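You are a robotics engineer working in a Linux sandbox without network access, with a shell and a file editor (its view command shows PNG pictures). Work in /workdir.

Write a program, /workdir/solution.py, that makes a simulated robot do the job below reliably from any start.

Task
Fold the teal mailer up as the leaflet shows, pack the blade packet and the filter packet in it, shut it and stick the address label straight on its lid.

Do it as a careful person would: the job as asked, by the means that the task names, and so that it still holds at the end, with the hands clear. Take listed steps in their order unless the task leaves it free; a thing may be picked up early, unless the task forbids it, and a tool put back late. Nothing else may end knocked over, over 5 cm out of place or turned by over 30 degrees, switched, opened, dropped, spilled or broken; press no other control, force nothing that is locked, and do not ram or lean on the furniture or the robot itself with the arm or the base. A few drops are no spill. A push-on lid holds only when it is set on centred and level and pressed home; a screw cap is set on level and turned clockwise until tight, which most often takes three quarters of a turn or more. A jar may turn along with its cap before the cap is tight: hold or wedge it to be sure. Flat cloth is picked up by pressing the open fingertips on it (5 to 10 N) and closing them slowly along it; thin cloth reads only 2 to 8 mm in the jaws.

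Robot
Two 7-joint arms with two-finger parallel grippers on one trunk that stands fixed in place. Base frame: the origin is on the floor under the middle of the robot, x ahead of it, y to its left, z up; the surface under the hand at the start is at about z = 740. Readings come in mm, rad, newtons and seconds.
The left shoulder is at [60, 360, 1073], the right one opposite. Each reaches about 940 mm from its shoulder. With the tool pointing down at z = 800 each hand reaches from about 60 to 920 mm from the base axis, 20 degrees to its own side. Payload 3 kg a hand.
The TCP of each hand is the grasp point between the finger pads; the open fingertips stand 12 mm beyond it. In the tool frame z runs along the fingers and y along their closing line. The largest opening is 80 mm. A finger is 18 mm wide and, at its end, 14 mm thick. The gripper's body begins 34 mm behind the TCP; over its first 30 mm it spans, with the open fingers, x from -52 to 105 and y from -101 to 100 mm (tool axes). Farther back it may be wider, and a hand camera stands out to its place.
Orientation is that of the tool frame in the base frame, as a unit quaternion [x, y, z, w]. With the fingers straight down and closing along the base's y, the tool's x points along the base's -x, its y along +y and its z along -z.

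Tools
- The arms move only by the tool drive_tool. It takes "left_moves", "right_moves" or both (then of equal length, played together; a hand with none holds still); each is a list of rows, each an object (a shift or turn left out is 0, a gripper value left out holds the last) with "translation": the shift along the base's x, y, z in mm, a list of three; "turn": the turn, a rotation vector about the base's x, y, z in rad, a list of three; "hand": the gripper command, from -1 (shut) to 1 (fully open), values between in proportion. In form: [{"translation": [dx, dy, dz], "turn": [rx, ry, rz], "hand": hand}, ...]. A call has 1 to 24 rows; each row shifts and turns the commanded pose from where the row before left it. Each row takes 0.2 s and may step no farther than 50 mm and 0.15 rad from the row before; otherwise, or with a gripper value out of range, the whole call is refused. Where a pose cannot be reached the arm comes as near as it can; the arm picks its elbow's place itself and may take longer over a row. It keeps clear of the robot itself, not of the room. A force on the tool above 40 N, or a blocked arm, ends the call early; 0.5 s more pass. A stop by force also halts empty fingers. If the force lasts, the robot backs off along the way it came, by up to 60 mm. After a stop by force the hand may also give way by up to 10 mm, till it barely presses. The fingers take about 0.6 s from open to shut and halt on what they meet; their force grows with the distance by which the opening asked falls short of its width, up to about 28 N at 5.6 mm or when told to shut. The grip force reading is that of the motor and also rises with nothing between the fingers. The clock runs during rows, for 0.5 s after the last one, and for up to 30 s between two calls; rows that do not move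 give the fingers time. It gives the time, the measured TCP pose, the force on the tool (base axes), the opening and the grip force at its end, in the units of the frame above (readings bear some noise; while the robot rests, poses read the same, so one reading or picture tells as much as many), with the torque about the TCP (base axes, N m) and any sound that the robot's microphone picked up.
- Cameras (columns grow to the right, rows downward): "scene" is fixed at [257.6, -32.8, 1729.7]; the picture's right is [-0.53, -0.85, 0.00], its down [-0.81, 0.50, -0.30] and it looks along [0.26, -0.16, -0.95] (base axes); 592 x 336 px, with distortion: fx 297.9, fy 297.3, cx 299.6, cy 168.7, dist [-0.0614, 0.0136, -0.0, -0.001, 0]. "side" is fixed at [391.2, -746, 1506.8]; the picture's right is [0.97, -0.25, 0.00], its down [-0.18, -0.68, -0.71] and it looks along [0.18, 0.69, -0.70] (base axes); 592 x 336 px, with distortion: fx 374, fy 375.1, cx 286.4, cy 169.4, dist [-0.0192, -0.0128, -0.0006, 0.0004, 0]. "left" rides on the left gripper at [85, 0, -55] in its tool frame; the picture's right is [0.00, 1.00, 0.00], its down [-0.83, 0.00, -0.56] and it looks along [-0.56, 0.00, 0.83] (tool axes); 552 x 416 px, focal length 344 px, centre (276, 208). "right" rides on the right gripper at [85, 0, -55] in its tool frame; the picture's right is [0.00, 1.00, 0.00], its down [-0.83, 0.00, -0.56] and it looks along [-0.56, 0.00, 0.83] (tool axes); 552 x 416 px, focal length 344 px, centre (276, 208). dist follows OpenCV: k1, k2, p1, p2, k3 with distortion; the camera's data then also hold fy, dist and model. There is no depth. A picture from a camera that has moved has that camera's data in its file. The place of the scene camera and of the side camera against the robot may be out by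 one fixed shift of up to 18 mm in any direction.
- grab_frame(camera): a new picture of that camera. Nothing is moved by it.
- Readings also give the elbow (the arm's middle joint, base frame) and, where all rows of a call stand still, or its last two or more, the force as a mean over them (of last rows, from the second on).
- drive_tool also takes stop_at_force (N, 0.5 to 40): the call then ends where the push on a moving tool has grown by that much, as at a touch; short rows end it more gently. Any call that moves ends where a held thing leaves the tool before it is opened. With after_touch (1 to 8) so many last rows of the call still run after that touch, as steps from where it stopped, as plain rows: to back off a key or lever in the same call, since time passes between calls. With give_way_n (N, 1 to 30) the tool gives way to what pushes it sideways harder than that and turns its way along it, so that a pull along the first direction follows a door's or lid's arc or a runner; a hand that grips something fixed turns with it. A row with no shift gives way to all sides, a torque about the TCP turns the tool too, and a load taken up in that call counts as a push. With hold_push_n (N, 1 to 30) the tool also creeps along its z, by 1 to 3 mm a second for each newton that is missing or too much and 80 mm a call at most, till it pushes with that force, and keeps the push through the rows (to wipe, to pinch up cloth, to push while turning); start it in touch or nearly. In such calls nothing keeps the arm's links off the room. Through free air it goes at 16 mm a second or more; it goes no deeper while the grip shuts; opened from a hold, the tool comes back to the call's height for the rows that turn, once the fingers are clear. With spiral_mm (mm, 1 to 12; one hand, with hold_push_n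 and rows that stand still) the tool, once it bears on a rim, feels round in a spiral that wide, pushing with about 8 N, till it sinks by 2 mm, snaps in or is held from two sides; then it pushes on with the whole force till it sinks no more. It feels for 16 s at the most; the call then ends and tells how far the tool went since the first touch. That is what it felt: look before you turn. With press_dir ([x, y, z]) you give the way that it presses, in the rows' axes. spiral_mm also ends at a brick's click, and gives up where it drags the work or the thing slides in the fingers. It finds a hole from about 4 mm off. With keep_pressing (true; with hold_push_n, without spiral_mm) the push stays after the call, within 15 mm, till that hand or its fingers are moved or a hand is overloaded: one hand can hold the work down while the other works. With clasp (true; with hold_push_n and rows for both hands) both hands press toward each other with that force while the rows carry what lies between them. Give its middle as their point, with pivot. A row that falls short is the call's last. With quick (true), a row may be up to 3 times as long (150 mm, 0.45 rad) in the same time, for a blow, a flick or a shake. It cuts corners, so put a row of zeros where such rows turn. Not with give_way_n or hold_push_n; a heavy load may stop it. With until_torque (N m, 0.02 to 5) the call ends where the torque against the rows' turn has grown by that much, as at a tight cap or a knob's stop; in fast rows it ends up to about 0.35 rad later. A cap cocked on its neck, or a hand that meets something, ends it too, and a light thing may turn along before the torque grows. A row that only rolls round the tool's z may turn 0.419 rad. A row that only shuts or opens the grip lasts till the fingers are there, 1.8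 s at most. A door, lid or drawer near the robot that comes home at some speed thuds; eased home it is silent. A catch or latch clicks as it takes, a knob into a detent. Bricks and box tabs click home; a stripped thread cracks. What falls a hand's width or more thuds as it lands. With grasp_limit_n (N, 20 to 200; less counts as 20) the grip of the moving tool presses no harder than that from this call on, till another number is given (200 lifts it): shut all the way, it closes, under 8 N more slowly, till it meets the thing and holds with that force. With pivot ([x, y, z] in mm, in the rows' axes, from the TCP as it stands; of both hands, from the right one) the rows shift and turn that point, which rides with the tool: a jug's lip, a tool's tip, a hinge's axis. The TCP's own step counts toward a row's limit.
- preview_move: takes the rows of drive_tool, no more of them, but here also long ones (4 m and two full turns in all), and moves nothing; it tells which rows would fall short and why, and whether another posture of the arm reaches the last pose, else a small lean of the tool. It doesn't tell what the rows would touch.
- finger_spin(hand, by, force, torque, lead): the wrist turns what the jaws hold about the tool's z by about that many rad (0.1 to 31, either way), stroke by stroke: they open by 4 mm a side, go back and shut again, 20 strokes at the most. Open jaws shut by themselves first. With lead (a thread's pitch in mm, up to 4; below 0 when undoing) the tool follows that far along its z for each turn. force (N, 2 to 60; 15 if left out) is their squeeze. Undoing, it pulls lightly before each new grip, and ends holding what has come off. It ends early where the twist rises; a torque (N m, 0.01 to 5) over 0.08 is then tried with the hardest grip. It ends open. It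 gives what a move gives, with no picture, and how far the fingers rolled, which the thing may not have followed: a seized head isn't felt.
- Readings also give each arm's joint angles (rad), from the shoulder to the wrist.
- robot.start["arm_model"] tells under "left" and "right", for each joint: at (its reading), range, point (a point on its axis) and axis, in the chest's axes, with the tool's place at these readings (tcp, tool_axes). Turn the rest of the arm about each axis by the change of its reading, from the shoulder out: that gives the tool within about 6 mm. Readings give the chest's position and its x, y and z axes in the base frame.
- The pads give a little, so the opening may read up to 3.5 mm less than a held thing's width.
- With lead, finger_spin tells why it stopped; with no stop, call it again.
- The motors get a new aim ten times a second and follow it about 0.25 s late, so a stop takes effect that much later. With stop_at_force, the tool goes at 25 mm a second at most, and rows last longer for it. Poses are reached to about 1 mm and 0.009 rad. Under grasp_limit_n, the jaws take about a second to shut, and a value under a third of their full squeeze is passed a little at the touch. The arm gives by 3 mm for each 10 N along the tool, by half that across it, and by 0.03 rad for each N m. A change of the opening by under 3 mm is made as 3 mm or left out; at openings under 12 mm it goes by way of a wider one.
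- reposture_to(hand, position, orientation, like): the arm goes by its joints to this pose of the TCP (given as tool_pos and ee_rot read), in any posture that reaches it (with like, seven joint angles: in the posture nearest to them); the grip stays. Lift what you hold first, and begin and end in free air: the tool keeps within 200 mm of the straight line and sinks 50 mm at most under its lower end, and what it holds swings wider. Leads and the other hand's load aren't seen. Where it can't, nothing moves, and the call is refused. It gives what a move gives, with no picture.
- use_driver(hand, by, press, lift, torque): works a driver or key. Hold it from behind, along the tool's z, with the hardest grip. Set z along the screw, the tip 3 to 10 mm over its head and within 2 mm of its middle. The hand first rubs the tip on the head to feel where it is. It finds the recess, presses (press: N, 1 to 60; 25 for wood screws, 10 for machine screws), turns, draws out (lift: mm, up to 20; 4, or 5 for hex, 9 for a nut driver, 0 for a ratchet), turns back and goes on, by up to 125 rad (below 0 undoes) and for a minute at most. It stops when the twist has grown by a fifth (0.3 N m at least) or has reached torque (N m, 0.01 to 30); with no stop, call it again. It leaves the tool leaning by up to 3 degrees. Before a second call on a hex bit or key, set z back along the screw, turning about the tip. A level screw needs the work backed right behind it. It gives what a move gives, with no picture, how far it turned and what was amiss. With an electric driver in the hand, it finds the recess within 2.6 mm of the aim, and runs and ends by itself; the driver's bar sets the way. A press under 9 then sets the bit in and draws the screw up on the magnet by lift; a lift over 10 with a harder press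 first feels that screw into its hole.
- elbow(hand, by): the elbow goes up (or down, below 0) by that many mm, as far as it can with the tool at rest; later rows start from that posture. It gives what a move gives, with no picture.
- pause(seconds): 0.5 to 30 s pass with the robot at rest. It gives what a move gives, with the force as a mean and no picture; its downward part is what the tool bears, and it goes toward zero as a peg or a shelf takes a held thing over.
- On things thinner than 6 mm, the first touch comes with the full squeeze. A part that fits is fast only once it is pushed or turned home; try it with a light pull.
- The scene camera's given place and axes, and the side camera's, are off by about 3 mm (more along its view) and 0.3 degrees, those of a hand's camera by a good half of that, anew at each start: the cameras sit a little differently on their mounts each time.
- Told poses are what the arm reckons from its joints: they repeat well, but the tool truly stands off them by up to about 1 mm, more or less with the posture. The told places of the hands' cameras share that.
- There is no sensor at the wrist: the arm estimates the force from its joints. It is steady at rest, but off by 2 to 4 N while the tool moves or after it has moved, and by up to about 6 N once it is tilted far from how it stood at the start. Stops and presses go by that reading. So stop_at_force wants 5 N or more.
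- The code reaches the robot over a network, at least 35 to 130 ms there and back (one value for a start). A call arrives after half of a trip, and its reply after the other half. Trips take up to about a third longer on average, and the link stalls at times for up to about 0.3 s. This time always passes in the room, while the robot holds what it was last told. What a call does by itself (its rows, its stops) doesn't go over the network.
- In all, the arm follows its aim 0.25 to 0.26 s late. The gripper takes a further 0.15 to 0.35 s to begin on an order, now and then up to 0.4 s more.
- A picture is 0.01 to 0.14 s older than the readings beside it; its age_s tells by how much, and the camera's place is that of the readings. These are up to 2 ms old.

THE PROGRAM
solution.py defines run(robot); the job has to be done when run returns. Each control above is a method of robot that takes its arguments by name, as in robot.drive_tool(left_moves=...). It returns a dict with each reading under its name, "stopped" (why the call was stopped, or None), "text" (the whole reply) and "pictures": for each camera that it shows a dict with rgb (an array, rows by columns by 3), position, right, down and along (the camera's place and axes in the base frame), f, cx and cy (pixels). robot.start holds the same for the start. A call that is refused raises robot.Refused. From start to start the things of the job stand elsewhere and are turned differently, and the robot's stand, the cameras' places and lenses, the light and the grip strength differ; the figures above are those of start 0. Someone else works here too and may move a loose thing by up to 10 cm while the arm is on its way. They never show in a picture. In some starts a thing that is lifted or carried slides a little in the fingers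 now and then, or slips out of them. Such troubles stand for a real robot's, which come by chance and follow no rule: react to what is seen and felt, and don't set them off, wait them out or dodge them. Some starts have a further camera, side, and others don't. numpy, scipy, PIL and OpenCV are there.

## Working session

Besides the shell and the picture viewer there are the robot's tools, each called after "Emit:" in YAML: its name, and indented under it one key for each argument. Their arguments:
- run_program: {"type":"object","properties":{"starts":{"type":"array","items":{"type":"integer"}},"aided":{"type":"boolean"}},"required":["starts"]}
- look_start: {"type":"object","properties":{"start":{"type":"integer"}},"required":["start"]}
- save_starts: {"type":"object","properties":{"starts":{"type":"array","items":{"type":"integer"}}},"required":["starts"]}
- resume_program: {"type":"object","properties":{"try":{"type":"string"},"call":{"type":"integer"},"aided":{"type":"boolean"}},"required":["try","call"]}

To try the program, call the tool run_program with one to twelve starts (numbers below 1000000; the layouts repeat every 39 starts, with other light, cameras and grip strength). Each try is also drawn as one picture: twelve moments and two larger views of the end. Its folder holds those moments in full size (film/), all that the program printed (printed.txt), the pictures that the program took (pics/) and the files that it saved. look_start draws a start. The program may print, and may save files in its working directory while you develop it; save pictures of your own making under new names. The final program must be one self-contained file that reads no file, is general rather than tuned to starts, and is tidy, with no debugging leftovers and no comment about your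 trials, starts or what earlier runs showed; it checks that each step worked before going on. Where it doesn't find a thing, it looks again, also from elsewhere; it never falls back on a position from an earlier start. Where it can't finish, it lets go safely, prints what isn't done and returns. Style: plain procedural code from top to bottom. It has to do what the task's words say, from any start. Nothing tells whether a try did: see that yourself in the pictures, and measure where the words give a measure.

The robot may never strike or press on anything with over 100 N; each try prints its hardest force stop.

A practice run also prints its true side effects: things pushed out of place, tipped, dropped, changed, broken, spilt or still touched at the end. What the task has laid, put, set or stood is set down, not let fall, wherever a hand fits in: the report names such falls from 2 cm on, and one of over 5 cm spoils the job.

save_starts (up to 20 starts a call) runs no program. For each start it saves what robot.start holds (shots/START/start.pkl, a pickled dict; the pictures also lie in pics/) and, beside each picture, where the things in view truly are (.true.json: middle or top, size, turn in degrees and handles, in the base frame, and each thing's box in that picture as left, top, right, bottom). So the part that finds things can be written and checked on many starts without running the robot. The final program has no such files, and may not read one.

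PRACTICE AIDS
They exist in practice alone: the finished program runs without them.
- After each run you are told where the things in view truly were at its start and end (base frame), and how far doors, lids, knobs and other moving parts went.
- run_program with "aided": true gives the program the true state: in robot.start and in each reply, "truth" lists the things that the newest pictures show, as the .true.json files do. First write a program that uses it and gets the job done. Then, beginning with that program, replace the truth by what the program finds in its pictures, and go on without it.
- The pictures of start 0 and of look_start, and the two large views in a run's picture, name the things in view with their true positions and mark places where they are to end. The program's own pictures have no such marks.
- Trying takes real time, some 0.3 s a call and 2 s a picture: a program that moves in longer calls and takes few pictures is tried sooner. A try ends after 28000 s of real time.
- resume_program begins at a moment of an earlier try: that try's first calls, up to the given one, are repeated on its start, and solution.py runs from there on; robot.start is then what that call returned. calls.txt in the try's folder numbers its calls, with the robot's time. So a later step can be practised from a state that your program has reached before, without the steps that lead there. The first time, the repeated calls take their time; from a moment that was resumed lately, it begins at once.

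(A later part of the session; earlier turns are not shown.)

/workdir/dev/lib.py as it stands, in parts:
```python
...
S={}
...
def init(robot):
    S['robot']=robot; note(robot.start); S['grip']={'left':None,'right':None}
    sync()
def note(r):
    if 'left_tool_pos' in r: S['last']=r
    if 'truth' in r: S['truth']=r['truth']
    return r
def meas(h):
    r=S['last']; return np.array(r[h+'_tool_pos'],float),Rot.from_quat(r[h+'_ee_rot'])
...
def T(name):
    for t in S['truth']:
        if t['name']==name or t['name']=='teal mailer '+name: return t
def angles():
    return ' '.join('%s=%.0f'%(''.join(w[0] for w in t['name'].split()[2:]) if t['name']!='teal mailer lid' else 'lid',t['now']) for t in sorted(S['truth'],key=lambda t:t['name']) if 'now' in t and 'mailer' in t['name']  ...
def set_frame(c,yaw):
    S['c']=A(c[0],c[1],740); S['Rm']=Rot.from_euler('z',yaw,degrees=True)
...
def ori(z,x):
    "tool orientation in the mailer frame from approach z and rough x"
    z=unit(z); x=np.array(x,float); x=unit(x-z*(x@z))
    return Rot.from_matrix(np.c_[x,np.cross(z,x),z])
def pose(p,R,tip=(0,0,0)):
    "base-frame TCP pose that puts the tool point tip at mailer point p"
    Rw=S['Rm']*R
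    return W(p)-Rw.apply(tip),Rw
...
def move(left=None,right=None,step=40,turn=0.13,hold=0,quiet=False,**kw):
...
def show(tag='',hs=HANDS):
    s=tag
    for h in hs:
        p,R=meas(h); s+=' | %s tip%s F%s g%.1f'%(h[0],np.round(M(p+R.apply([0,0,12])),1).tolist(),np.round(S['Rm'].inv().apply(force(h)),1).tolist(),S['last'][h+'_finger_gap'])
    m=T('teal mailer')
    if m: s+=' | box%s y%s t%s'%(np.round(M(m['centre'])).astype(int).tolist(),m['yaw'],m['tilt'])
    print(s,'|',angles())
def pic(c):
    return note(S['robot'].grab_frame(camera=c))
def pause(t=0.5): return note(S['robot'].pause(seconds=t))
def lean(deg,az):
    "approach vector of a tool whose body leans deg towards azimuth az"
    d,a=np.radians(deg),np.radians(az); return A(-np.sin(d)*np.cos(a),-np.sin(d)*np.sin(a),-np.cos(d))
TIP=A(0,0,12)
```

Emit:
run_program:
  starts: [31]
  aided: true

```text
start 31: the program ran to its end; ended at 46 s after 23 calls; force stops 2, the hardest at 46 N; side effects: none; picture: runs/008_start31/film.png
truly, at the start (base frame, mm): teal mailer middle [595.0, -122.0, 741.0], turned -90.0 degrees; blade packet middle [574.0, 214.0, 748.0], turned 47.0 degrees; teal mailer inside top [599.0, -122.0, 743.0], turned -90.0 degrees; filter packet middle [721.0, 181.0, 748.0], turned -72.0 degrees; address label middle [614.0, -404.0, 815.0], turned -94.0 degrees; teal mailer right front ear middle [514.0, -231.0, 741.0], turned to -0.0 degrees (shut 90.0, open 0.0); teal mailer right outer wall middle [595.0, -240.0, 741.0], turned to -0.0 degrees (shut 90.0, open 0.0); teal mailer right wall top middle [596.0, -272.0, 741.0], turned to 0.0 degrees (shut 90.0, open 0.0); teal mailer right inner wall middle [596.0, -304.0, 741.0], turned to 0.0 degrees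 (shut 90.0, open 0.0); teal mailer left inner wall middle [594.0, 59.0, 741.0], turned to 0.0 degrees (shut 90.0, open 0.0); teal mailer front wall middle [512.0, -123.0, 741.0], turned to 0.0 degrees (shut 90.0, open 0.0); teal mailer left wall top middle [594.0, 28.0, 741.0], turned to 0.0 degrees (shut 90.0, open 0.0); label feeder middle [659.0, -407.0, 777.0], turned -94.0 degrees; teal mailer left front ear middle [512.0, -14.0, 741.0], turned to -0.0 degrees (shut 90.0, open 0.0); teal mailer right back ear middle [677.0, -230.0, 741.0], turned to 0.0 degrees (shut 90.0, open 0.0); teal mailer left outer wall middle [594.0, -5.0, 741.0], turned to -0.0 degrees (shut 90.0, open 0.0)
truly, at the end (base frame, mm): teal mailer middle [595.0, -122.0, 741.0], turned -90.0 degrees; blade packet middle [574.0, 214.0, 748.0], turned 47.0 degrees; teal mailer inside top [599.0, -122.0, 743.0], turned -90.0 degrees; filter packet middle [721.0, 181.0, 748.0], turned -72.0 degrees; address label middle [614.0, -404.0, 815.0], turned -94.0 degrees; teal mailer left outer wall middle [594.0, -5.0, 741.0], turned to -0.0 degrees (shut 90.0, open 0.0); teal mailer left front ear middle [512.0, -14.0, 741.0], turned to -0.0 degrees (shut 90.0, open 0.0); teal mailer left wall top middle [594.0, 28.0, 741.0], turned to 0.0 degrees (shut 90.0, open 0.0); teal mailer front wall middle [512.0, -123.0, 741.0], turned to 0.0 degrees (shut 90.0, open 0.0); teal mailer left inner wall middle [594.0, 59.0, 741.0], turned to 0.0 degrees (shut 90.0, open 0.0); teal mailer left back ear middle [676.0, -13.0, 741.0], turned to 0.0 degrees (shut 90.0, open 0.0); teal mailer back wall middle [678.0, -122.0, 741.0], turned to -0.0 degrees (shut 90.0, open 0.0); teal mailer right front ear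 middle [514.0, -231.0, 741.0], turned to -0.0 degrees (shut 90.0, open 0.0); teal mailer right outer wall middle [595.0, -240.0, 741.0], turned to -0.0 degrees (shut 90.0, open 0.0); teal mailer left lid wing middle [759.0, -23.0, 741.0], turned to 0.0 degrees (shut 90.0, open 0.0); teal mailer right back ear middle [677.0, -230.0, 741.0], turned to 0.0 degrees (shut 90.0, open 0.0)
truly, parts that move: teal mailer right front ear turns from 90 (shut) to 0 (open) degrees: -0 at the start, -0 to -0 on the way, -0 at the end; teal mailer right outer wall turns from 90 (shut) to 0 (open) degrees: -0 at the start, -0 to -0 on the way, -0 at the end; teal mailer right wall top turns from 90 (shut) to 0 (open) degrees: 0 at the start, 0 to 0 on the way, 0 at the end; teal mailer right inner wall turns from 90 (shut) to 0 (open) degrees: 0 at the start, 0 to 0 on the way, 0 at the end; teal mailer left inner wall turns from 90 (shut) to 0 (open) degrees: 0 at the start, 0 to 0 on the way, 0 at the end; teal mailer front wall turns from 90 (shut) to 0 (open) degrees: 0 at the start, 0 to 0 on the way, 0 at the end; teal mailer left wall top turns from 90 (shut) to 0 (open) degrees: 0 at the start, 0 to 0 on the way, 0 at the end; teal mailer left front ear turns from 90 (shut) to 0 (open) degrees: -0 at the start, -0 to -0 on the way, -0 at the end
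 23, 24 (row 15: the arm would meet the other arm; short by 9.0 mm and 0.0 rad; no clear posture reaches the last pose from here) ['stopped', 'text', 'left hand would fall short', 'pictures']
  STOP stopped in row 9 (left hand): the force on the tool passed its limit at 46 N (the readings are from after the stop) (hand on the other arm); the commanded pose is now the measured one
wing | l tip[-135.5, 6.1, 197.2] F[-2.0, 0.4, -0.3] g10.1 | r tip[57.0, 6.4, 197.8] F[-0.8, 1.2, -1.0] g0.0 | box[122, 45, 1] y-90.0 t0 | 
block left hand would fall short: row 16, 17, 18, 19, 20, 21, 22, 23, 24 (row 16: the arm would meet the other arm; short by 10.0 mm and 0.0 rad; no clear posture reaches the last pose from here) 
  SHORT left [-88.2   0.5  -0.4] 0.018 ['stops so far: 1, the hardest at 46 N']
block | l tip[-58.0, 0.7, 199.6] F[-16.0, 0.2, 0.6] g0.0 | r tip[44.9, 0.8, 199.3] F[12.3, 0.8, -0.5] g0.0 | box[122, 45, 1] y-90.0 t0 | 
  SHORT left [ 4.5 -1.3  1.6] 0.009 ['stops so far: 1, the hardest at 46 N']
  SHORT right [-6.7 -2.   1.5] 0.015 ['stops so far: 1, the hardest at 46 N']
  SHORT right [-6.6 -2.4  0.9] 0.014 ['stops so far: 1, the hardest at 46 N']
block30 every row is in reach 
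  SHORT left [-7.6  4.4  2.9] 0.059 ['stops so far: 1, the hardest at 46 N']
block30 | l tip[23.0, 4.5, 203.3] F[-36.1, -0.3, 1.9] g0.0 | r tip[47.2, 3.7, 201.9] F[32.8, 0.5, -3.4] g0.0 | box[122, 45, 1] y-90.0 t0 | 
  SHORT left [12.7 -5.1 -1.6] 0.067 ['stops so far: 1, the hardest at 46 N']
  SHORT right [-14.3  -5.9  -0.9] 0.069 ['stops so far: 1, the hardest at 46 N']
  SHORT right [-14.5  -6.1  -1. ] 0.069 ['stops so far: 1, the hardest at 46 N']
wing25 left hand would fall short: row 23, 24 (row 23: the arm would meet the other arm; short by 7.0 mm and 0.0 rad; no clear posture reaches the last pose from here; it does with the tool turned by [-0.262, 0.0, 0.017] rad about the base axes) 
  STOP stopped in row 14 (left hand): the force on the tool passed its limit at 46 N (the readings are from after the stop) (hand on the other arm); the commanded pose is now the measured one
wing25 | l tip[-74.9, 0.8, 199.8] F[0.2, -1.6, 0.5] g0.0 | r tip[42.8, 1.7, 200.5] F[-0.7, 0.0, -1.3] g0.0 | box[122, 45, 1] y-90.0 t0 | 
cam45 every row is in reach 
  SHORT left [-11.4   6.6   3.2] 0.083 ['stops so far: 2, the hardest at 46 N']
cam45 | l tip[19.3, 6.6, 203.9] F[-28.1, -1.4, -0.9] g0.0 | r tip[49.2, 5.0, 204.9] F[26.3, 1.0, -0.2] g0.0 | box[122, 45, 1] y-90.0 t0 | 
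39.42976665496826
```

```bash
cd /workdir
cat > tools/geom.py <<'E'
import numpy as np, cv2, itertools
from scipy.spatial.transform import Rotation as Rot
from scipy.spatial import ConvexHull
def box(x,y,z): return np.array(list(itertools.product(x,y,z)),float)
def cyl(r,z0,z1,n=12):
    a=np.arange(n)*2*np.pi/n
    return np.array([[r*np.cos(t),r*np.sin(t),z] for t in a for z in(z0,z1)])
def hand_parts(g):
    P={}
    for s,n in((1,'f+'),(-1,'f-')):
        P[n+'tip']=box((-9,9),(s*g/2,s*(g/2+14)),(-9,12))
        P[n+'mid']=np.r_[box((-9,9),(s*(g/2+7),s*(g/2+14)),(-9,)),box((-11,11),(s*(g/2+10),s*(g/2+26)),(-27,-40))]
    P['body']=np.r_[box((-12,12),(-95,95),(-35,)),box((-21,21),(-103,103),(-48,)),box((-21,21),(-97,97),(-100,)),box((-32,32),(-25,25),(-100,))]
    P['block']=box((-52,-24),(-20,20),(-42,-82))
    c=box((-13,13),(-16,16),(-13,13)); P['cam']=Rot.from_rotvec([0,-0.597,0]).apply(c)+[87,0,-60]
    P['stalk']=np.r_[box((22,),(-6,6),(-80,-92)),box((76,),(-6,6),(-60,-72))]
    P['wrist']=cyl(45,-100,-215)
    return P
def slab(poly,t=1.5): return np.array([[x,y,z] for x,y in poly for z in(-t,t)],float)
def rectp(u0,u1,v0,v1): return [(u0,v0),(u1,v0),(u1,v1),(u0,v1)]
def mir(p,s): return [(s*x,y) for x,y in p]
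PAN={'base':(None,None,None,rectp(-87,87,-53,53)),
 'fw':('base',(0,-54),(-1,0),rectp(-85,85,-112,-55)),
 'bw':('base',(0,54),(1,0),rectp(-85,85,55,111)),
 'lid':('bw',(0,112),(1,0),rectp(-77,77,113,216)),
 'tf':('lid',(0,216.6),(1,0),[(-74,218),(74,218),(73,252),(60,268),(-60,268),(-73,252)])}
for s,n in((1,'r'),(-1,'l')):
    PAN[n+'fe']=('fw',(s*85,0),(0,-s),mir([(86,-57),(134,-57),(134,-92),(110,-107),(86,-110)],s))
    PAN[n+'be']=('bw',(s*85,0),(0,-s),mir([(86,57),(134,57),(134,92),(110,107),(86,110)],s))
    PAN[n+'ow']=('base',(s*88.2,0),(0,-s),mir(rectp(89,146,-55,55),s))
    PAN[n+'wt']=(n+'ow',(s*146.3,0),(0,-s),mir(rectp(146.3,153.1,-51,51),s))
    PAN[n+'iw']=(n+'wt',(s*153.1,0),(0,-s),mir([(154,-51),(208,-47),(208,47),(154,51)],s))
    PAN[n+'lw']=('lid',(s*77,0),(0,-s),mir([(78,114),(100,124),(118,148),(126,175),(122,198),(78,212)],s))
def frames(ang):
    F={}
    for n,(par,pv,ax,_) in PAN.items():
        if par is None: F[n]=(Rot.identity(),np.array([0,0,1.5])); continue
        R0,t0=F[par]; R=Rot.from_rotvec(np.radians(ang.get(n,0))*np.array([*ax,0.])); p=np.array([*pv,0.])
        F[n]=(R0*R,t0+R0.apply(p-R.apply(p)))
    return F
def box_parts(ang):
    F=frames(ang); return {n:F[n][0].apply(slab(PAN[n][3]))+F[n][1] for n in PAN}
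def placed(p,R,g): return {n:R.apply(v)+p for n,v in hand_parts(g).items()}
def gjk(A,B):
    "distance of two convex point sets (0 if they overlap)"
    from scipy.optimize import nnls
    D=(A[:,None]-B[None]).reshape(-1,3)
    x,_=nnls(np.r_[D.T,np.full((1,len(D)),1e4)],np.array([0,0,0,1e4]),maxiter=2000)
    return float(np.linalg.norm(D.T@x/x.sum()))
def clear(PA,PB,lim=40):
    out=[]
    for a,A in PA.items():
        for b,B in PB.items():
            if np.linalg.norm(np.maximum(0,np.maximum(A.min(0)-B.max(0),B.min(0)-A.max(0))))>lim: continue
            out.append((round(gjk(A,B),1),a,b))
    return sorted(out)
def render(groups,az,el,ctr=(0,20,50),s=1.6,size=(640,480),title=''):
    a,e=np.radians(az),np.radians(el)
    f=np.array([np.cos(e)*np.cos(a),np.cos(e)*np.sin(a),np.sin(e)]); r=np.array([-np.sin(a),np.cos(a),0]); u=np.cross(f,r)
    W,H=size; im=np.full((H,W,3),235,np.uint8); Z=np.full((H,W),-1e9); ID=np.zeros((H,W),int); k=0
    for parts,col in groups:
        for n,V in parts.items():
            Q=np.c_[(V-ctr)@r*s+W/2,H/2-(V-ctr)@u*s,(V-ctr)@f*s]; h=ConvexHull(Q); k+=1
            for t,eq in zip(h.simplices,h.equations):
                if eq[2]<1e-3: continue
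                q=Q[t,:2]; x0,y0=np.maximum(np.floor(q.min(0)).astype(int),0); x1,y1=np.minimum(np.ceil(q.max(0)).astype(int)+1,(W,H))
                if x1<=x0 or y1<=y0: continue
                m=np.zeros((y1-y0,x1-x0),np.uint8); cv2.fillConvexPoly(m,np.round((q-(x0,y0))*16).astype(np.int32),1,shift=4)
                X,Y=np.meshgrid(np.arange(x0,x1),np.arange(y0,y1)); z=np.clip(-(eq[0]*X+eq[1]*Y+eq[3])/eq[2],Q[t,2].min(),Q[t,2].max())
                m=(m>0)&(z>Z[y0:y1,x0:x1]); Z[y0:y1,x0:x1][m]=z[m]; ID[y0:y1,x0:x1][m]=k
                im[y0:y1,x0:x1][m]=np.array(col)*(0.55+0.45*abs(eq[:3]@np.array([0.3,-0.6,0.74])))
    ed=(ID!=np.roll(ID,1,0))|(ID!=np.roll(ID,1,1)); im[ed]=im[ed]//3
    if abs(el)<1: y=int(H/2+ctr[2]*s); cv2.line(im,(0,y),(W,y),(0,0,0),1)
    cv2.putText(im,title,(4,16),0,0.5,(0,0,200),1)
    return im
TEAL=(170,170,40); CL=(230,170,170); CR=(150,170,240)
E
python3 - <<'E'
s=open('/workdir/dev/lib.py').read()
s=s.replace("""    if 'truth' in r: S['truth']=r['truth']
""","""    if 'truth' in r: S['truth']=r['truth']
    S['ncall']=S.get('ncall',-1)+1
""")
s=s.replace("""    print(s,'|',angles())""","""    print('#%d'%S['ncall'],s,'|',angles())
    with open('log.jsonl','a') as f: f.write(json.dumps({'tag':tag,'n':S['ncall'],'truth':S.get('truth'),'c':S['c'].tolist(),'Rm':S['Rm'].as_quat().tolist(),**{k:v for k,v in S['last'].items() if k.startswith(('left_','right_'))}})+'\\n')""")
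open('/workdir/dev/lib.py','w').write(s)
E
cat > dev/e1.py <<'E'
def run(robot):
    init(robot); set_frame([595,-122.3],-90.4)
    Rf=ori([0,0,-1],[0,-1,0])
    Rh=ori(lean(42,90),[0,-1,0])
    u=-25
    H=A(-9,0,12)
    move(right=(*pose([0,15,100],Rh,H),60),left=(*pose([u,-135,100],Rf,TIP),0))
    pic('side');pic('scene')
    move(right=pose([0,15,10],Rh,H),left=pose([u,-124,6],Rf,TIP))
    move(right=pose([0,15,-2],Rh,H),left=pose([u,-124,1],Rf,TIP),step=2,hold=2,quiet=True)
    show('near')
    E=A(-9,0,12)
    def at(th,r,ln=0):
        t=np.radians(th); return pose(A(u,-54-r*np.cos(t),1+r*np.sin(t)),ori(lean(ln,-90),[0,-1,0]),E)
    move(left=at(0,56),step=1,hold=2); show('push')
    for th,r,ln in((5,56,0),(10,56,0),(20,56,5),(30,56,10),(45,55,20),(60,50,20),(75,46,20),(88,44,20),(60,44,20),(30,44,20),(88,44,20),(100,44,20),(60,44,20),(110,44,20),(60,44,20),(120,44,20),(60,44,20)):
        move(left=at(th,r,ln),step=4,hold=2); show('th%d'%th,['left'])
    pause(10); show('wait',['left'])
    pic('left');pic('side')
E
tools/mk dev/e1.py; python3 - <<'E'
import sys; sys.path.insert(0,'/workdir/tools')
exec(open('/workdir/dev/lib.py').read()); from geom import *
Rh=ori(lean(42,90),[0,-1,0]); H=A(-9,0,12)
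Pr=placed(A(0,15,3)-Rh.apply(H),Rh,60)
print(min((v[:,2].min(),n) for n,v in Pr.items() if 'tip' not in n))
for th in (88,100,110,120):
    t=np.radians(th);r=44;R=ori(lean(20,-90),[0,-1,0])
    print(th,clear(placed(A(-25,-54-r*np.cos(t),1+r*np.sin(t))-R.apply(H),R,0),Pr)[:3])
E
```

```text
(np.float64(14.357204502348377), 'block')
88 [(10.8, 'block', 'cam'), (33.7, 'block', 'stalk'), (49.8, 'wrist', 'cam')]
100 [(1.6, 'block', 'cam'), (24.7, 'block', 'stalk'), (33.1, 'body', 'cam')]
110 [(0.0, 'block', 'cam'), (17.9, 'block', 'stalk'), (26.1, 'body', 'cam')]
120 [(0.0, 'block', 'cam'), (12.5, 'block', 'stalk'), (19.7, 'body', 'cam')]
```

```bash
cd /workdir; sed -i 's/pose(\[0,15,/pose([12,20,/g; s/u=-25/u=-32/; s/Rh,H),60)/Rh,H),78)/' dev/e1.py; tools/mk dev/e1.py
```

```text
(no output)
```

Emit:
run_program:
  starts: [31]
  aided: true

```text
start 31: the program ran to its end; ended at 56 s after 26 calls; force stops 0; side effects: spares box is still touched; picture: runs/009_start31/film.png
truly, at the start (base frame, mm): teal mailer middle [595.0, -122.0, 741.0], turned -90.0 degrees; blade packet middle [574.0, 214.0, 748.0], turned 47.0 degrees; teal mailer inside top [599.0, -122.0, 743.0], turned -90.0 degrees; filter packet middle [721.0, 181.0, 748.0], turned -72.0 degrees; address label middle [614.0, -404.0, 815.0], turned -94.0 degrees; teal mailer right front ear middle [514.0, -231.0, 741.0], turned to -0.0 degrees (shut 90.0, open 0.0); teal mailer right outer wall middle [595.0, -240.0, 741.0], turned to -0.0 degrees (shut 90.0, open 0.0); teal mailer right wall top middle [596.0, -272.0, 741.0], turned to 0.0 degrees (shut 90.0, open 0.0); teal mailer right inner wall middle [596.0, -304.0, 741.0], turned to 0.0 degrees (shut 90.0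, open 0.0); teal mailer left inner wall middle [594.0, 59.0, 741.0], turned to 0.0 degrees (shut 90.0, open 0.0); teal mailer front wall middle [512.0, -123.0, 741.0], turned to 0.0 degrees (shut 90.0, open 0.0); teal mailer left wall top middle [594.0, 28.0, 741.0], turned to 0.0 degrees (shut 90.0, open 0.0); label feeder middle [659.0, -407.0, 777.0], turned -94.0 degrees; teal mailer left front ear middle [512.0, -14.0, 741.0], turned to -0.0 degrees (shut 90.0, open 0.0); teal mailer right back ear middle [677.0, -230.0, 741.0], turned to 0.0 degrees (shut 90.0, open 0.0); teal mailer left outer wall middle [594.0, -5.0, 741.0], turned to -0.0 degrees (shut 90.0, open 0.0)
truly, at the end (base frame, mm): teal mailer middle [596.0, -122.0, 741.0], turned -90.0 degrees; blade packet middle [574.0, 214.0, 748.0], turned 47.0 degrees; teal mailer inside top [600.0, -122.0, 743.0], turned -90.0 degrees; filter packet middle [721.0, 181.0, 748.0], turned -72.0 degrees; address label middle [614.0, -404.0, 815.0], turned -94.0 degrees; teal mailer front wall middle [514.0, -122.0, 742.0], turned to 0.3 degrees (shut 90.0, open 0.0); teal mailer back wall middle [680.0, -121.0, 741.0], turned to 0.0 degrees (shut 90.0, open 0.0); teal mailer left front ear middle [514.0, -13.0, 742.0], turned to -0.0 degrees (shut 90.0, open 0.0); teal mailer right outer wall middle [597.0, -239.0, 742.0], turned to 0.1 degrees (shut 90.0, open 0.0); teal mailer right back ear middle [679.0, -230.0, 742.0], turned to 0.0 degrees (shut 90.0, open 0.0); teal mailer left outer wall middle [596.0, -4.0, 741.0], turned to 0.0 degrees (shut 90.0, open 0.0); teal mailer left back ear middle [678.0, -13.0, 742.0], turned to 0.0 degrees (shut 90.0, open 0.0); teal mailer right wall top middle [597.0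, -271.0, 742.0], turned to -0.0 degrees (shut 90.0, open 0.0); teal mailer right front ear middle [515.0, -231.0, 742.0], turned to 0.0 degrees (shut 90.0, open 0.0); teal mailer lid middle [761.0, -121.0, 742.0], turned to -0.0 degrees (shut 90.0, open 0.0); teal mailer left wall top middle [596.0, 28.0, 742.0], turned to -0.0 degrees (shut 90.0, open 0.0)
truly, parts that move: teal mailer right front ear turns from 90 (shut) to 0 (open) degrees: -0 at the start, -0 to -0 on the way, 0 at the end; teal mailer right outer wall turns from 90 (shut) to 0 (open) degrees: -0 at the start, -0 to 0.1 on the way, 0.1 at the end; teal mailer right wall top turns from 90 (shut) to 0 (open) degrees: 0 at the start, 0 to 0 on the way, -0 at the end; teal mailer right inner wall turns from 90 (shut) to 0 (open) degrees: 0 at the start, 0 to 0 on the way, 0 at the end; teal mailer left inner wall turns from 90 (shut) to 0 (open) degrees: 0 at the start, 0 to 0 on the way, 0 at the end; teal mailer front wall turns from 90 (shut) to 0 (open) degrees: 0 at the start, 0 to 3.7 on the way, 0.3 at the end; teal mailer left wall top turns from 90 (shut) to 0 (open) degrees: 0 at the start, 0 to 0 on the way, -0 at the end; teal mailer left front ear turns from 90 (shut) to 0 (open) degrees: -0 at the start, -0 to -0 on the way, -0 at the end
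#5 near | l tip[-31.3, -124.9, 1.2] F[0.1, -0.5, 2.5] g0.0 | r tip[11.3, 13.4, 8.9] F[3.9, -4.8, 10.2] g79.9 | box[0, 0, 1] y-90.0 t0 | 
#6 push | l tip[-32.0, -120.1, 1.4] F[-2.3, -2.8, 1.2] g0.0 | r tip[11.4, 14.1, 8.9] F[4.7, -2.0, 9.8] g79.9 | box[0, 1, 1] y-90.0 t0 | 
#7 th5 | l tip[-31.6, -119.3, 5.8] F[-1.0, -1.7, -1.7] g0.0 | box[0, 1, 1] y-90.0 t0 | fw=4
#8 th10 | l tip[-31.9, -118.1, 10.9] F[-0.6, -0.4, -0.3] g0.0 | box[0, 1, 1] y-90.0 t0 | 
#9 th20 | l tip[-31.4, -116.6, 19.7] F[-1.5, 0.2, 0.1] g0.0 | box[0, 1, 1] y-90.0 t0 | 
#10 th30 | l tip[-31.3, -111.6, 27.9] F[0.8, 1.4, 0.6] g0.0 | box[0, 1, 1] y-90.0 t0 | 
#11 th45 | l tip[-31.4, -101.4, 36.7] F[-1.9, 0.6, 0.2] g0.0 | box[0, 1, 1] y-90.0 t0 | 
#12 th60 | l tip[-31.9, -87.6, 40.9] F[0.0, -0.3, 0.3] g0.0 | box[0, 1, 1] y-90.0 t0 | 
#13 th75 | l tip[-31.6, -74.1, 42.1] F[-1.3, -1.7, 1.0] g0.0 | box[0, 1, 1] y-90.0 t0 | 
#14 th88 | l tip[-31.5, -63.6, 42.1] F[-0.8, -0.4, 0.8] g0.0 | box[0, 1, 1] y-90.0 t0 | 
#15 th60 | l tip[-31.7, -83.9, 35.8] F[-1.1, 1.4, 0.7] g0.0 | box[0, 1, 1] y-90.0 t0 | 
#16 th30 | l tip[-31.4, -99.9, 19.7] F[-0.0, 1.9, 0.8] g0.0 | box[0, 1, 1] y-90.0 t0 | 
#17 th88 | l tip[-31.8, -63.9, 41.9] F[0.3, -0.8, 2.4] g0.0 | box[0, 1, 1] y-90.0 t0 | 
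#18 th100 | l tip[-31.9, -55.1, 41.1] F[-1.3, -1.4, 0.2] g0.0 | box[0, 1, 1] y-90.0 t0 | 
#19 th60 | l tip[-31.6, -84.0, 35.6] F[-0.4, 0.2, 1.4] g0.0 | box[0, 1, 1] y-90.0 t0 | 
#20 th110 | l tip[-32.2, -47.1, 38.9] F[-1.1, 0.2, 0.8] g0.0 | box[0, 1, 1] y-90.0 t0 | 
#21 th60 | l tip[-31.7, -84.2, 35.3] F[-0.5, -0.1, 2.1] g0.0 | box[0, 1, 1] y-90.0 t0 | 
#22 th120 | l tip[-31.9, -40.4, 35.0] F[0.8, -0.4, 0.5] g0.0 | box[0, 1, 1] y-90.0 t0 | 
#23 th60 | l tip[-32.1, -84.2, 35.5] F[-1.4, 0.8, 1.4] g0.0 | box[0, 1, 1] y-90.0 t0 | 
#24 wait | l tip[-32.2, -84.1, 35.5] F[-1.3, 0.8, 1.5] g0.0 | box[0, 1, 1] y-90.0 t0 |
```

```bash
cd /workdir; sed -i 's/pose(\[12,20,-2\]/pose([12,22,-6]/; s/at(0,56)/at(0,53)/; s/(5,56,0),(10,56,0),(20,56,5),(30,56,10),(45,55,20)/(5,53,0),(10,53,0),(20,53,5),(30,53,10),(45,53,20)/' dev/e1.py; tools/mk dev/e1.py
```

```text
(no output)
```

Emit:
run_program:
  starts: [31]
  aided: true

```text
start 31: the program ran to its end; ended at 57 s after 26 calls; force stops 0; side effects: spares box is still touched; picture: runs/010_start31/film.png
truly, at the start (base frame, mm): teal mailer middle [595.0, -122.0, 741.0], turned -90.0 degrees; blade packet middle [574.0, 214.0, 748.0], turned 47.0 degrees; teal mailer inside top [599.0, -122.0, 743.0], turned -90.0 degrees; filter packet middle [721.0, 181.0, 748.0], turned -72.0 degrees; address label middle [614.0, -404.0, 815.0], turned -94.0 degrees; teal mailer right front ear middle [514.0, -231.0, 741.0], turned to -0.0 degrees (shut 90.0, open 0.0); teal mailer right outer wall middle [595.0, -240.0, 741.0], turned to -0.0 degrees (shut 90.0, open 0.0); teal mailer right wall top middle [596.0, -272.0, 741.0], turned to 0.0 degrees (shut 90.0, open 0.0); teal mailer right inner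 wall middle [596.0, -304.0, 741.0], turned to 0.0 degrees (shut 90.0, open 0.0); teal mailer left inner wall middle [594.0, 59.0, 741.0], turned to 0.0 degrees (shut 90.0, open 0.0); teal mailer front wall middle [512.0, -123.0, 741.0], turned to 0.0 degrees (shut 90.0, open 0.0); teal mailer left wall top middle [594.0, 28.0, 741.0], turned to 0.0 degrees (shut 90.0, open 0.0); label feeder middle [659.0, -407.0, 777.0], turned -94.0 degrees; teal mailer left front ear middle [512.0, -14.0, 741.0], turned to -0.0 degrees (shut 90.0, open 0.0); teal mailer right back ear middle [677.0, -230.0, 741.0], turned to 0.0 degrees (shut 90.0, open 0.0); teal mailer left outer wall middle [594.0, -5.0, 741.0], turned to -0.0 degrees (shut 90.0, open 0.0)
truly, at the end (base frame, mm): teal mailer middle [598.0, -121.0, 741.0], turned -90.0 degrees; blade packet middle [574.0, 214.0, 748.0], turned 47.0 degrees; teal mailer inside top [602.0, -121.0, 743.0], turned -90.0 degrees; filter packet middle [721.0, 181.0, 748.0], turned -72.0 degrees; address label middle [614.0, -404.0, 815.0], turned -94.0 degrees; teal mailer front wall middle [516.0, -122.0, 742.0], turned to 0.3 degrees (shut 90.0, open 0.0); teal mailer back wall middle [681.0, -121.0, 742.0], turned to 0.0 degrees (shut 90.0, open 0.0); teal mailer left front ear middle [516.0, -13.0, 742.0], turned to -0.0 degrees (shut 90.0, open 0.0); teal mailer right outer wall middle [599.0, -239.0, 742.0], turned to 0.0 degrees (shut 90.0, open 0.0); teal mailer right back ear middle [680.0, -230.0, 742.0], turned to 0.1 degrees (shut 90.0, open 0.0); teal mailer left outer wall middle [598.0, -4.0, 742.0], turned to 0.5 degrees (shut 90.0, open 0.0); teal mailer left back ear middle [680.0, -12.0, 742.0], turned to 0.0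 degrees (shut 90.0, open 0.0); teal mailer right wall top middle [599.0, -271.0, 742.0], turned to -0.0 degrees (shut 90.0, open 0.0); teal mailer right front ear middle [517.0, -230.0, 742.0], turned to 0.0 degrees (shut 90.0, open 0.0); teal mailer lid middle [763.0, -121.0, 742.0], turned to -0.0 degrees (shut 90.0, open 0.0); teal mailer left wall top middle [598.0, 29.0, 742.0], turned to -0.0 degrees (shut 90.0, open 0.0)
truly, parts that move: teal mailer right front ear turns from 90 (shut) to 0 (open) degrees: -0 at the start, -0 to 0.1 on the way, 0 at the end; teal mailer right outer wall turns from 90 (shut) to 0 (open) degrees: -0 at the start, -0 to -0 on the way, 0 at the end; teal mailer right wall top turns from 90 (shut) to 0 (open) degrees: 0 at the start, 0 to 0 on the way, -0 at the end; teal mailer right inner wall turns from 90 (shut) to 0 (open) degrees: 0 at the start, 0 to 0 on the way, 0 at the end; teal mailer left inner wall turns from 90 (shut) to 0 (open) degrees: 0 at the start, 0 to 0 on the way, 0 at the end; teal mailer front wall turns from 90 (shut) to 0 (open) degrees: 0 at the start, 0 to 6.4 on the way, 0.3 at the end; teal mailer left wall top turns from 90 (shut) to 0 (open) degrees: 0 at the start, 0 to 0 on the way, -0 at the end; teal mailer left front ear turns from 90 (shut) to 0 (open) degrees: -0 at the start, -0 to -0 on the way, -0 at the end
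#5 near | l tip[-31.2, -124.7, 1.0] F[-1.2, -0.0, 1.5] g0.0 | r tip[11.8, 14.6, 9.0] F[6.8, -7.9, 20.2] g79.9 | box[0, 0, 1] y-90.0 t0 | 
#6 push | l tip[-31.9, -118.2, 0.8] F[-1.4, -5.3, 1.0] g0.0 | r tip[11.1, 16.7, 8.7] F[5.0, -5.0, 18.2] g79.9 | box[0, 2, 1] y-90.0 t0 | 
#7 th5 | l tip[-32.1, -117.7, 4.8] F[-0.1, -4.8, -0.7] g0.0 | box[0, 3, 1] y-90.0 t0 | fw=4
#8 th10 | l tip[-32.0, -117.3, 9.4] F[-1.9, -3.6, -1.1] g0.0 | box[-1, 3, 1] y-90.0 t0 | fw=6
#9 th20 | l tip[-32.2, -113.0, 18.5] F[0.7, 0.1, 0.4] g0.0 | box[-1, 3, 1] y-90.0 t0 | 
#10 th30 | l tip[-31.5, -109.2, 26.2] F[-0.6, -0.3, 0.2] g0.0 | box[-1, 3, 1] y-90.0 t0 | 
#11 th45 | l tip[-31.5, -100.0, 35.4] F[-0.4, 0.9, -0.5] g0.0 | box[-1, 3, 1] y-90.0 t0 | 
#12 th60 | l tip[-32.1, -87.5, 41.3] F[-0.6, -1.1, -0.2] g0.0 | box[-1, 3, 1] y-90.0 t0 | 
#13 th75 | l tip[-32.0, -74.1, 42.6] F[-0.4, -1.4, 1.8] g0.0 | box[-1, 3, 1] y-90.0 t0 | 
#14 th88 | l tip[-31.7, -63.7, 41.8] F[-0.7, -0.7, 0.8] g0.0 | box[-1, 3, 1] y-90.0 t0 | 
#15 th60 | l tip[-31.6, -84.2, 36.0] F[-0.2, 1.6, 1.0] g0.0 | box[-1, 3, 1] y-90.0 t0 | 
#16 th30 | l tip[-31.4, -100.4, 20.0] F[-0.7, 0.3, 2.1] g0.0 | box[-1, 3, 1] y-90.0 t0 | 
#17 th88 | l tip[-31.7, -64.0, 41.8] F[-0.4, -1.0, -0.3] g0.0 | box[-1, 3, 1] y-90.0 t0 | 
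#18 th100 | l tip[-32.1, -54.8, 40.9] F[-0.8, -1.3, 2.4] g0.0 | box[-1, 3, 1] y-90.0 t0 | 
#19 th60 | l tip[-31.9, -84.6, 35.8] F[-0.3, 1.4, 1.3] g0.0 | box[-1, 3, 1] y-90.0 t0 | 
#20 th110 | l tip[-32.2, -47.7, 38.7] F[-0.3, -1.2, 1.2] g0.0 | box[-1, 3, 1] y-90.0 t0 | 
#21 th60 | l tip[-32.4, -84.7, 35.7] F[-0.8, 1.4, 0.2] g0.0 | box[-1, 3, 1] y-90.0 t0 | 
#22 th120 | l tip[-32.3, -40.4, 35.5] F[0.2, -1.3, 0.4] g0.0 | box[-1, 3, 1] y-90.0 t0 | 
#23 th60 | l tip[-32.0, -84.3, 35.7] F[-0.4, 0.4, 0.4] g0.0 | box[-1, 3, 1] y-90.0 t0 | 
#24 wait | l tip[-31.9, -84.3, 35.6] F[-0.2, 0.4, 0.4] g0.0 | box[-1, 3, 1] y-90.0 t0 |
```

```bash
cd /workdir; sed -i 's/(-9,12))$/(-6,12))/; s/(s\*(g\/2+7),s\*(g\/2+14)),(-9,))/(s*(g\/2+7),s*(g\/2+14)),(-6,))/; s/(-27,-40))/(-24,-37))/; s/(-35,))/(-34,))/; s/(-48,))/(-45,))/; s/(-42,-82)/(-38,-80)/' tools/geom.py
cat > dev/e1.py <<'E'
def run(robot):
    init(robot); set_frame([595,-122.3],-90.4)
    u=-25
    def R(phi): return ori(lean(phi,90),[-1,0,0])
    def at(phi,g,vI,z): return (*pose([u,vI,z],R(phi),A(0,g/2+14,12)),g)
    move(right=pose([250,-100,250],ori([0,0,-1],[0,-1,0])),left=at(-1.8,80,-20,100))
    pic('side');pic('scene')
    move(left=at(-1.8,80,-20,8),hold=2); show('near',['left'])
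    move(left=at(0,80,-20,-4),step=2,hold=2,quiet=True); show('press',['left'])
    pic('left')
    move(left=at(0,72,-25,-4),step=2,hold=4,quiet=True); show('pinch',['left'])
    for phi,g in((4,72),(8,68),(14,68),(20,64),(28,64),(36,60),(42,56)):
        move(left=at(phi,g,-25-(72-g)*0.5,-4),step=2,turn=0.05,hold=2,quiet=True); show('phi%d'%phi,['left'])
    pic('left')
    p,Q=S['left']
    move(left=(p,Q,80),hold=4,quiet=True); show('open',['left'])
    move(left=(p+[0,0,60],Q),hold=2); show('up',['left'])
    pause(10); show('wait',['left'])
    pic('left');pic('side')
E
tools/mk dev/e1.py
```

```text
(no output)
```

Emit:
run_program:
  starts: [31]
  aided: true

```text
start 31: the program ran to its end; ended at 36 s after 20 calls; force stops 0; side effects: none; picture: runs/011_start31/film.png
truly, at the start (base frame, mm): teal mailer middle [595.0, -122.0, 741.0], turned -90.0 degrees; blade packet middle [574.0, 214.0, 748.0], turned 47.0 degrees; teal mailer inside top [599.0, -122.0, 743.0], turned -90.0 degrees; filter packet middle [721.0, 181.0, 748.0], turned -72.0 degrees; address label middle [614.0, -404.0, 815.0], turned -94.0 degrees; teal mailer right front ear middle [514.0, -231.0, 741.0], turned to -0.0 degrees (shut 90.0, open 0.0); teal mailer right outer wall middle [595.0, -240.0, 741.0], turned to -0.0 degrees (shut 90.0, open 0.0); teal mailer right wall top middle [596.0, -272.0, 741.0], turned to 0.0 degrees (shut 90.0, open 0.0); teal mailer right inner wall middle [596.0, -304.0, 741.0], turned to 0.0 degrees (shut 90.0, open 0.0); teal mailer left inner wall middle [594.0, 59.0, 741.0], turned to 0.0 degrees (shut 90.0, open 0.0); teal mailer front wall middle [512.0, -123.0, 741.0], turned to 0.0 degrees (shut 90.0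, open 0.0); teal mailer left wall top middle [594.0, 28.0, 741.0], turned to 0.0 degrees (shut 90.0, open 0.0); label feeder middle [659.0, -407.0, 777.0], turned -94.0 degrees; teal mailer left front ear middle [512.0, -14.0, 741.0], turned to -0.0 degrees (shut 90.0, open 0.0); teal mailer right back ear middle [677.0, -230.0, 741.0], turned to 0.0 degrees (shut 90.0, open 0.0); teal mailer left outer wall middle [594.0, -5.0, 741.0], turned to -0.0 degrees (shut 90.0, open 0.0)
truly, at the end (base frame, mm): teal mailer middle [601.0, -124.0, 741.0], turned -90.0 degrees; blade packet middle [574.0, 214.0, 748.0], turned 47.0 degrees; teal mailer inside top [605.0, -124.0, 743.0], turned -90.0 degrees; filter packet middle [721.0, 181.0, 748.0], turned -72.0 degrees; address label middle [614.0, -404.0, 815.0], turned -94.0 degrees; teal mailer front wall middle [519.0, -124.0, 742.0], turned to 1.2 degrees (shut 90.0, open 0.0); teal mailer left front ear middle [520.0, -15.0, 742.0], turned to 0.0 degrees (shut 90.0, open 0.0); teal mailer left outer wall middle [602.0, -7.0, 742.0], turned to 0.2 degrees (shut 90.0, open 0.0); teal mailer right front ear middle [520.0, -233.0, 742.0], turned to 0.5 degrees (shut 90.0, open 0.0); teal mailer left wall top middle [602.0, 26.0, 742.0], turned to -0.0 degrees (shut 90.0, open 0.0); teal mailer back wall middle [685.0, -124.0, 742.0], turned to 0.0 degrees (shut 90.0, open 0.0); teal mailer right outer wall middle [601.0, -242.0, 742.0], turned to 0.3 degrees (shut 90.0, open 0.0); teal mailer left back ear middle [683.0, -16.0, 742.0], turned to 0.0 degrees (shut 90.0, open 0.0); teal mailer left inner wall middle [602.0, 57.0, 742.0], turned to -0.0 degrees (shut 90.0, open 0.0); teal mailer right wall top middle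 [601.0, -274.0, 742.0], turned to -0.0 degrees (shut 90.0, open 0.0); teal mailer right back ear middle [683.0, -233.0, 742.0], turned to 0.3 degrees (shut 90.0, open 0.0)
truly, parts that move: teal mailer right front ear turns from 90 (shut) to 0 (open) degrees: -0 at the start, -0 to 0.5 on the way, 0.5 at the end; teal mailer right outer wall turns from 90 (shut) to 0 (open) degrees: -0 at the start, -0 to 0.4 on the way, 0.3 at the end; teal mailer right wall top turns from 90 (shut) to 0 (open) degrees: 0 at the start, 0 to 0 on the way, -0 at the end; teal mailer right inner wall turns from 90 (shut) to 0 (open) degrees: 0 at the start, 0 to 0 on the way, 0 at the end; teal mailer left inner wall turns from 90 (shut) to 0 (open) degrees: 0 at the start, 0 to 0 on the way, -0 at the end; teal mailer front wall turns from 90 (shut) to 0 (open) degrees: 0 at the start, 0 to 1.3 on the way, 1.2 at the end; teal mailer left wall top turns from 90 (shut) to 0 (open) degrees: 0 at the start, 0 to 0 on the way, -0 at the end; teal mailer left front ear turns from 90 (shut) to 0 (open) degrees: -0 at the start, -0 to -0 on the way, 0 at the end
#4 near | l tip[-25.3, -74.1, 6.0] F[-1.0, -1.5, 1.4] g79.9 | box[0, 0, 1] y-90.0 t0 | 
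#5 press | l tip[-24.0, -72.5, 2.3] F[-5.2, -1.7, 13.1] g79.7 | box[1, 1, 1] y-90.0 t0 | 
#7 pinch | l tip[-23.8, -72.2, 2.2] F[-2.1, 0.9, 12.8] g72.5 | box[1, 3, 1] y-90.0 t0 | 
#8 phi4 | l tip[-23.9, -71.8, 5.3] F[-0.2, 0.6, 10.0] g71.5 | box[1, 3, 1] y-90.0 t0 | fw=1
#9 phi8 | l tip[-24.2, -71.5, 7.9] F[-1.1, 1.4, 9.5] g67.7 | box[1, 2, 1] y-90.0 t0 | fw=1
#10 phi14 | l tip[-24.1, -70.7, 12.7] F[-1.5, 1.6, 8.7] g67.7 | box[1, 2, 1] y-90.0 t0 | fw=1
#11 phi20 | l tip[-24.3, -69.1, 17.4] F[-1.1, 3.1, 8.9] g63.6 | box[1, 1, 1] y-90.0 t0 | fw=1
#12 phi28 | l tip[-24.4, -66.5, 23.0] F[-2.4, 2.3, 8.4] g63.1 | box[1, 1, 1] y-90.0 t0 | fw=1
#13 phi36 | l tip[-24.7, -63.3, 27.2] F[-1.1, -0.1, 11.3] g59.5 | box[1, 0, 1] y-90.0 t0 | fw=1
#14 phi42 | l tip[-24.7, -60.4, 29.6] F[-1.2, 1.6, 11.0] g55.7 | box[1, -1, 1] y-90.0 t0 | fw=1
#16 open | l tip[-22.3, -58.8, 36.5] F[-1.1, -2.7, 12.9] g78.5 | box[3, 7, 1] y-90.0 t0 | fw=1
#17 up | l tip[-24.8, -64.0, 84.0] F[-0.3, 1.0, -0.9] g79.9 | box[2, 6, 1] y-90.0 t0 | fw=1
#18 wait | l tip[-24.8, -64.0, 83.9] F[-0.2, 1.1, -1.0] g79.9 | box[2, 6, 1] y-90.0 t0 | fw=1
```

```bash
cd /workdir; cat >> dev/lib.py <<'E'
def refit():
    "frame from the truth"
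    m=T('teal mailer'); yaw=m['yaw']
    for n,s in(('right outer wall',1),('left outer wall',-1)):
        pass
    a,b=T('right outer wall'),T('left outer wall')
    if a and b:
        d=np.array(a['pivot'])-b['pivot']; yaw=np.degrees(np.arctan2(d[1],d[0]))
    set_frame(m['centre'],yaw)
def ang(n):
    t=T(n); return t['now'] if t else None
E
cat > dev/e1.py <<'E'
def run(robot):
    init(robot); set_frame([595,-122.3],-90.4)
    u=-25
    Rh=ori(lean(42,90),[0,-1,0]); H=A(-9,0,12)
    def R(phi): return ori(lean(phi,90),[-1,0,0])
    def at(phi,g,vI,z): return (*pose([u,vI,z],R(phi),A(0,g/2+14,12)),g)
    move(right=pose([250,-100,250],ori([0,0,-1],[0,-1,0])),left=at(-1.8,80,-22,100))
    pic('side');pic('scene')
    move(left=at(-1.8,80,-22,8),hold=2); show('near',['left'])
    move(left=at(-4,80,-22,-6),step=2,hold=2,quiet=True); show('press',['left'])
    move(left=at(-4,72,-26,-8),step=2,hold=4,quiet=True); show('pinch',['left'])
    pic('left')
    for phi,g in((0,68),(4,68),(8,64),(14,64),(20,60)):
        move(left=at(phi,g,-26-(72-g)*0.5,-8),step=2,turn=0.05,hold=2,quiet=True); show('phi%d'%phi,['left'])
    pic('left')
    p,Q=S['left']
    move(left=(p+[0,0,60],Q,80),hold=2); show('up',['left'])
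    if ang('front wall')>4: return
    refit()
    u=-32
    Rf=ori([0,0,-1],[0,-1,0])
    move(left=(*pose([u,-135,100],Rf,TIP),0))
    move(right=(*pose([12,20,100],Rh,H),80))
    move(right=pose([12,20,10],Rh,H),left=pose([u,-124,6],Rf,TIP))
    move(right=pose([12,22,-9],Rh,H),left=pose([u,-124,-0.5],Rf,TIP),step=2,hold=2,quiet=True)
    show('near')
    def at(th,r,ln=0):
        t=np.radians(th); return pose(A(u,-54-r*np.cos(t),r*np.sin(t)),ori(lean(ln,-90),[0,-1,0]),H)
    move(left=at(0,47),step=2,hold=2,quiet=True); show('push')
    for th,r,ln in((5,47,0),(10,47,0),(20,47,0),(30,47,0),(45,47,10),(60,47,20),(75,46,20),(88,44,20),(60,44,20),(100,44,20),(60,44,20),(110,44,20),(60,44,20),(120,44,20),(60,44,20)):
        move(left=at(th,r,ln),step=4,hold=2,quiet=True); show('th%d'%th,['left'])
        if th>=20 and ang('front wall')<3: return
    pause(10); show('wait',['left'])
    pic('left');pic('side')
E
tools/mk dev/e1.py
```

```text
(no output)
```

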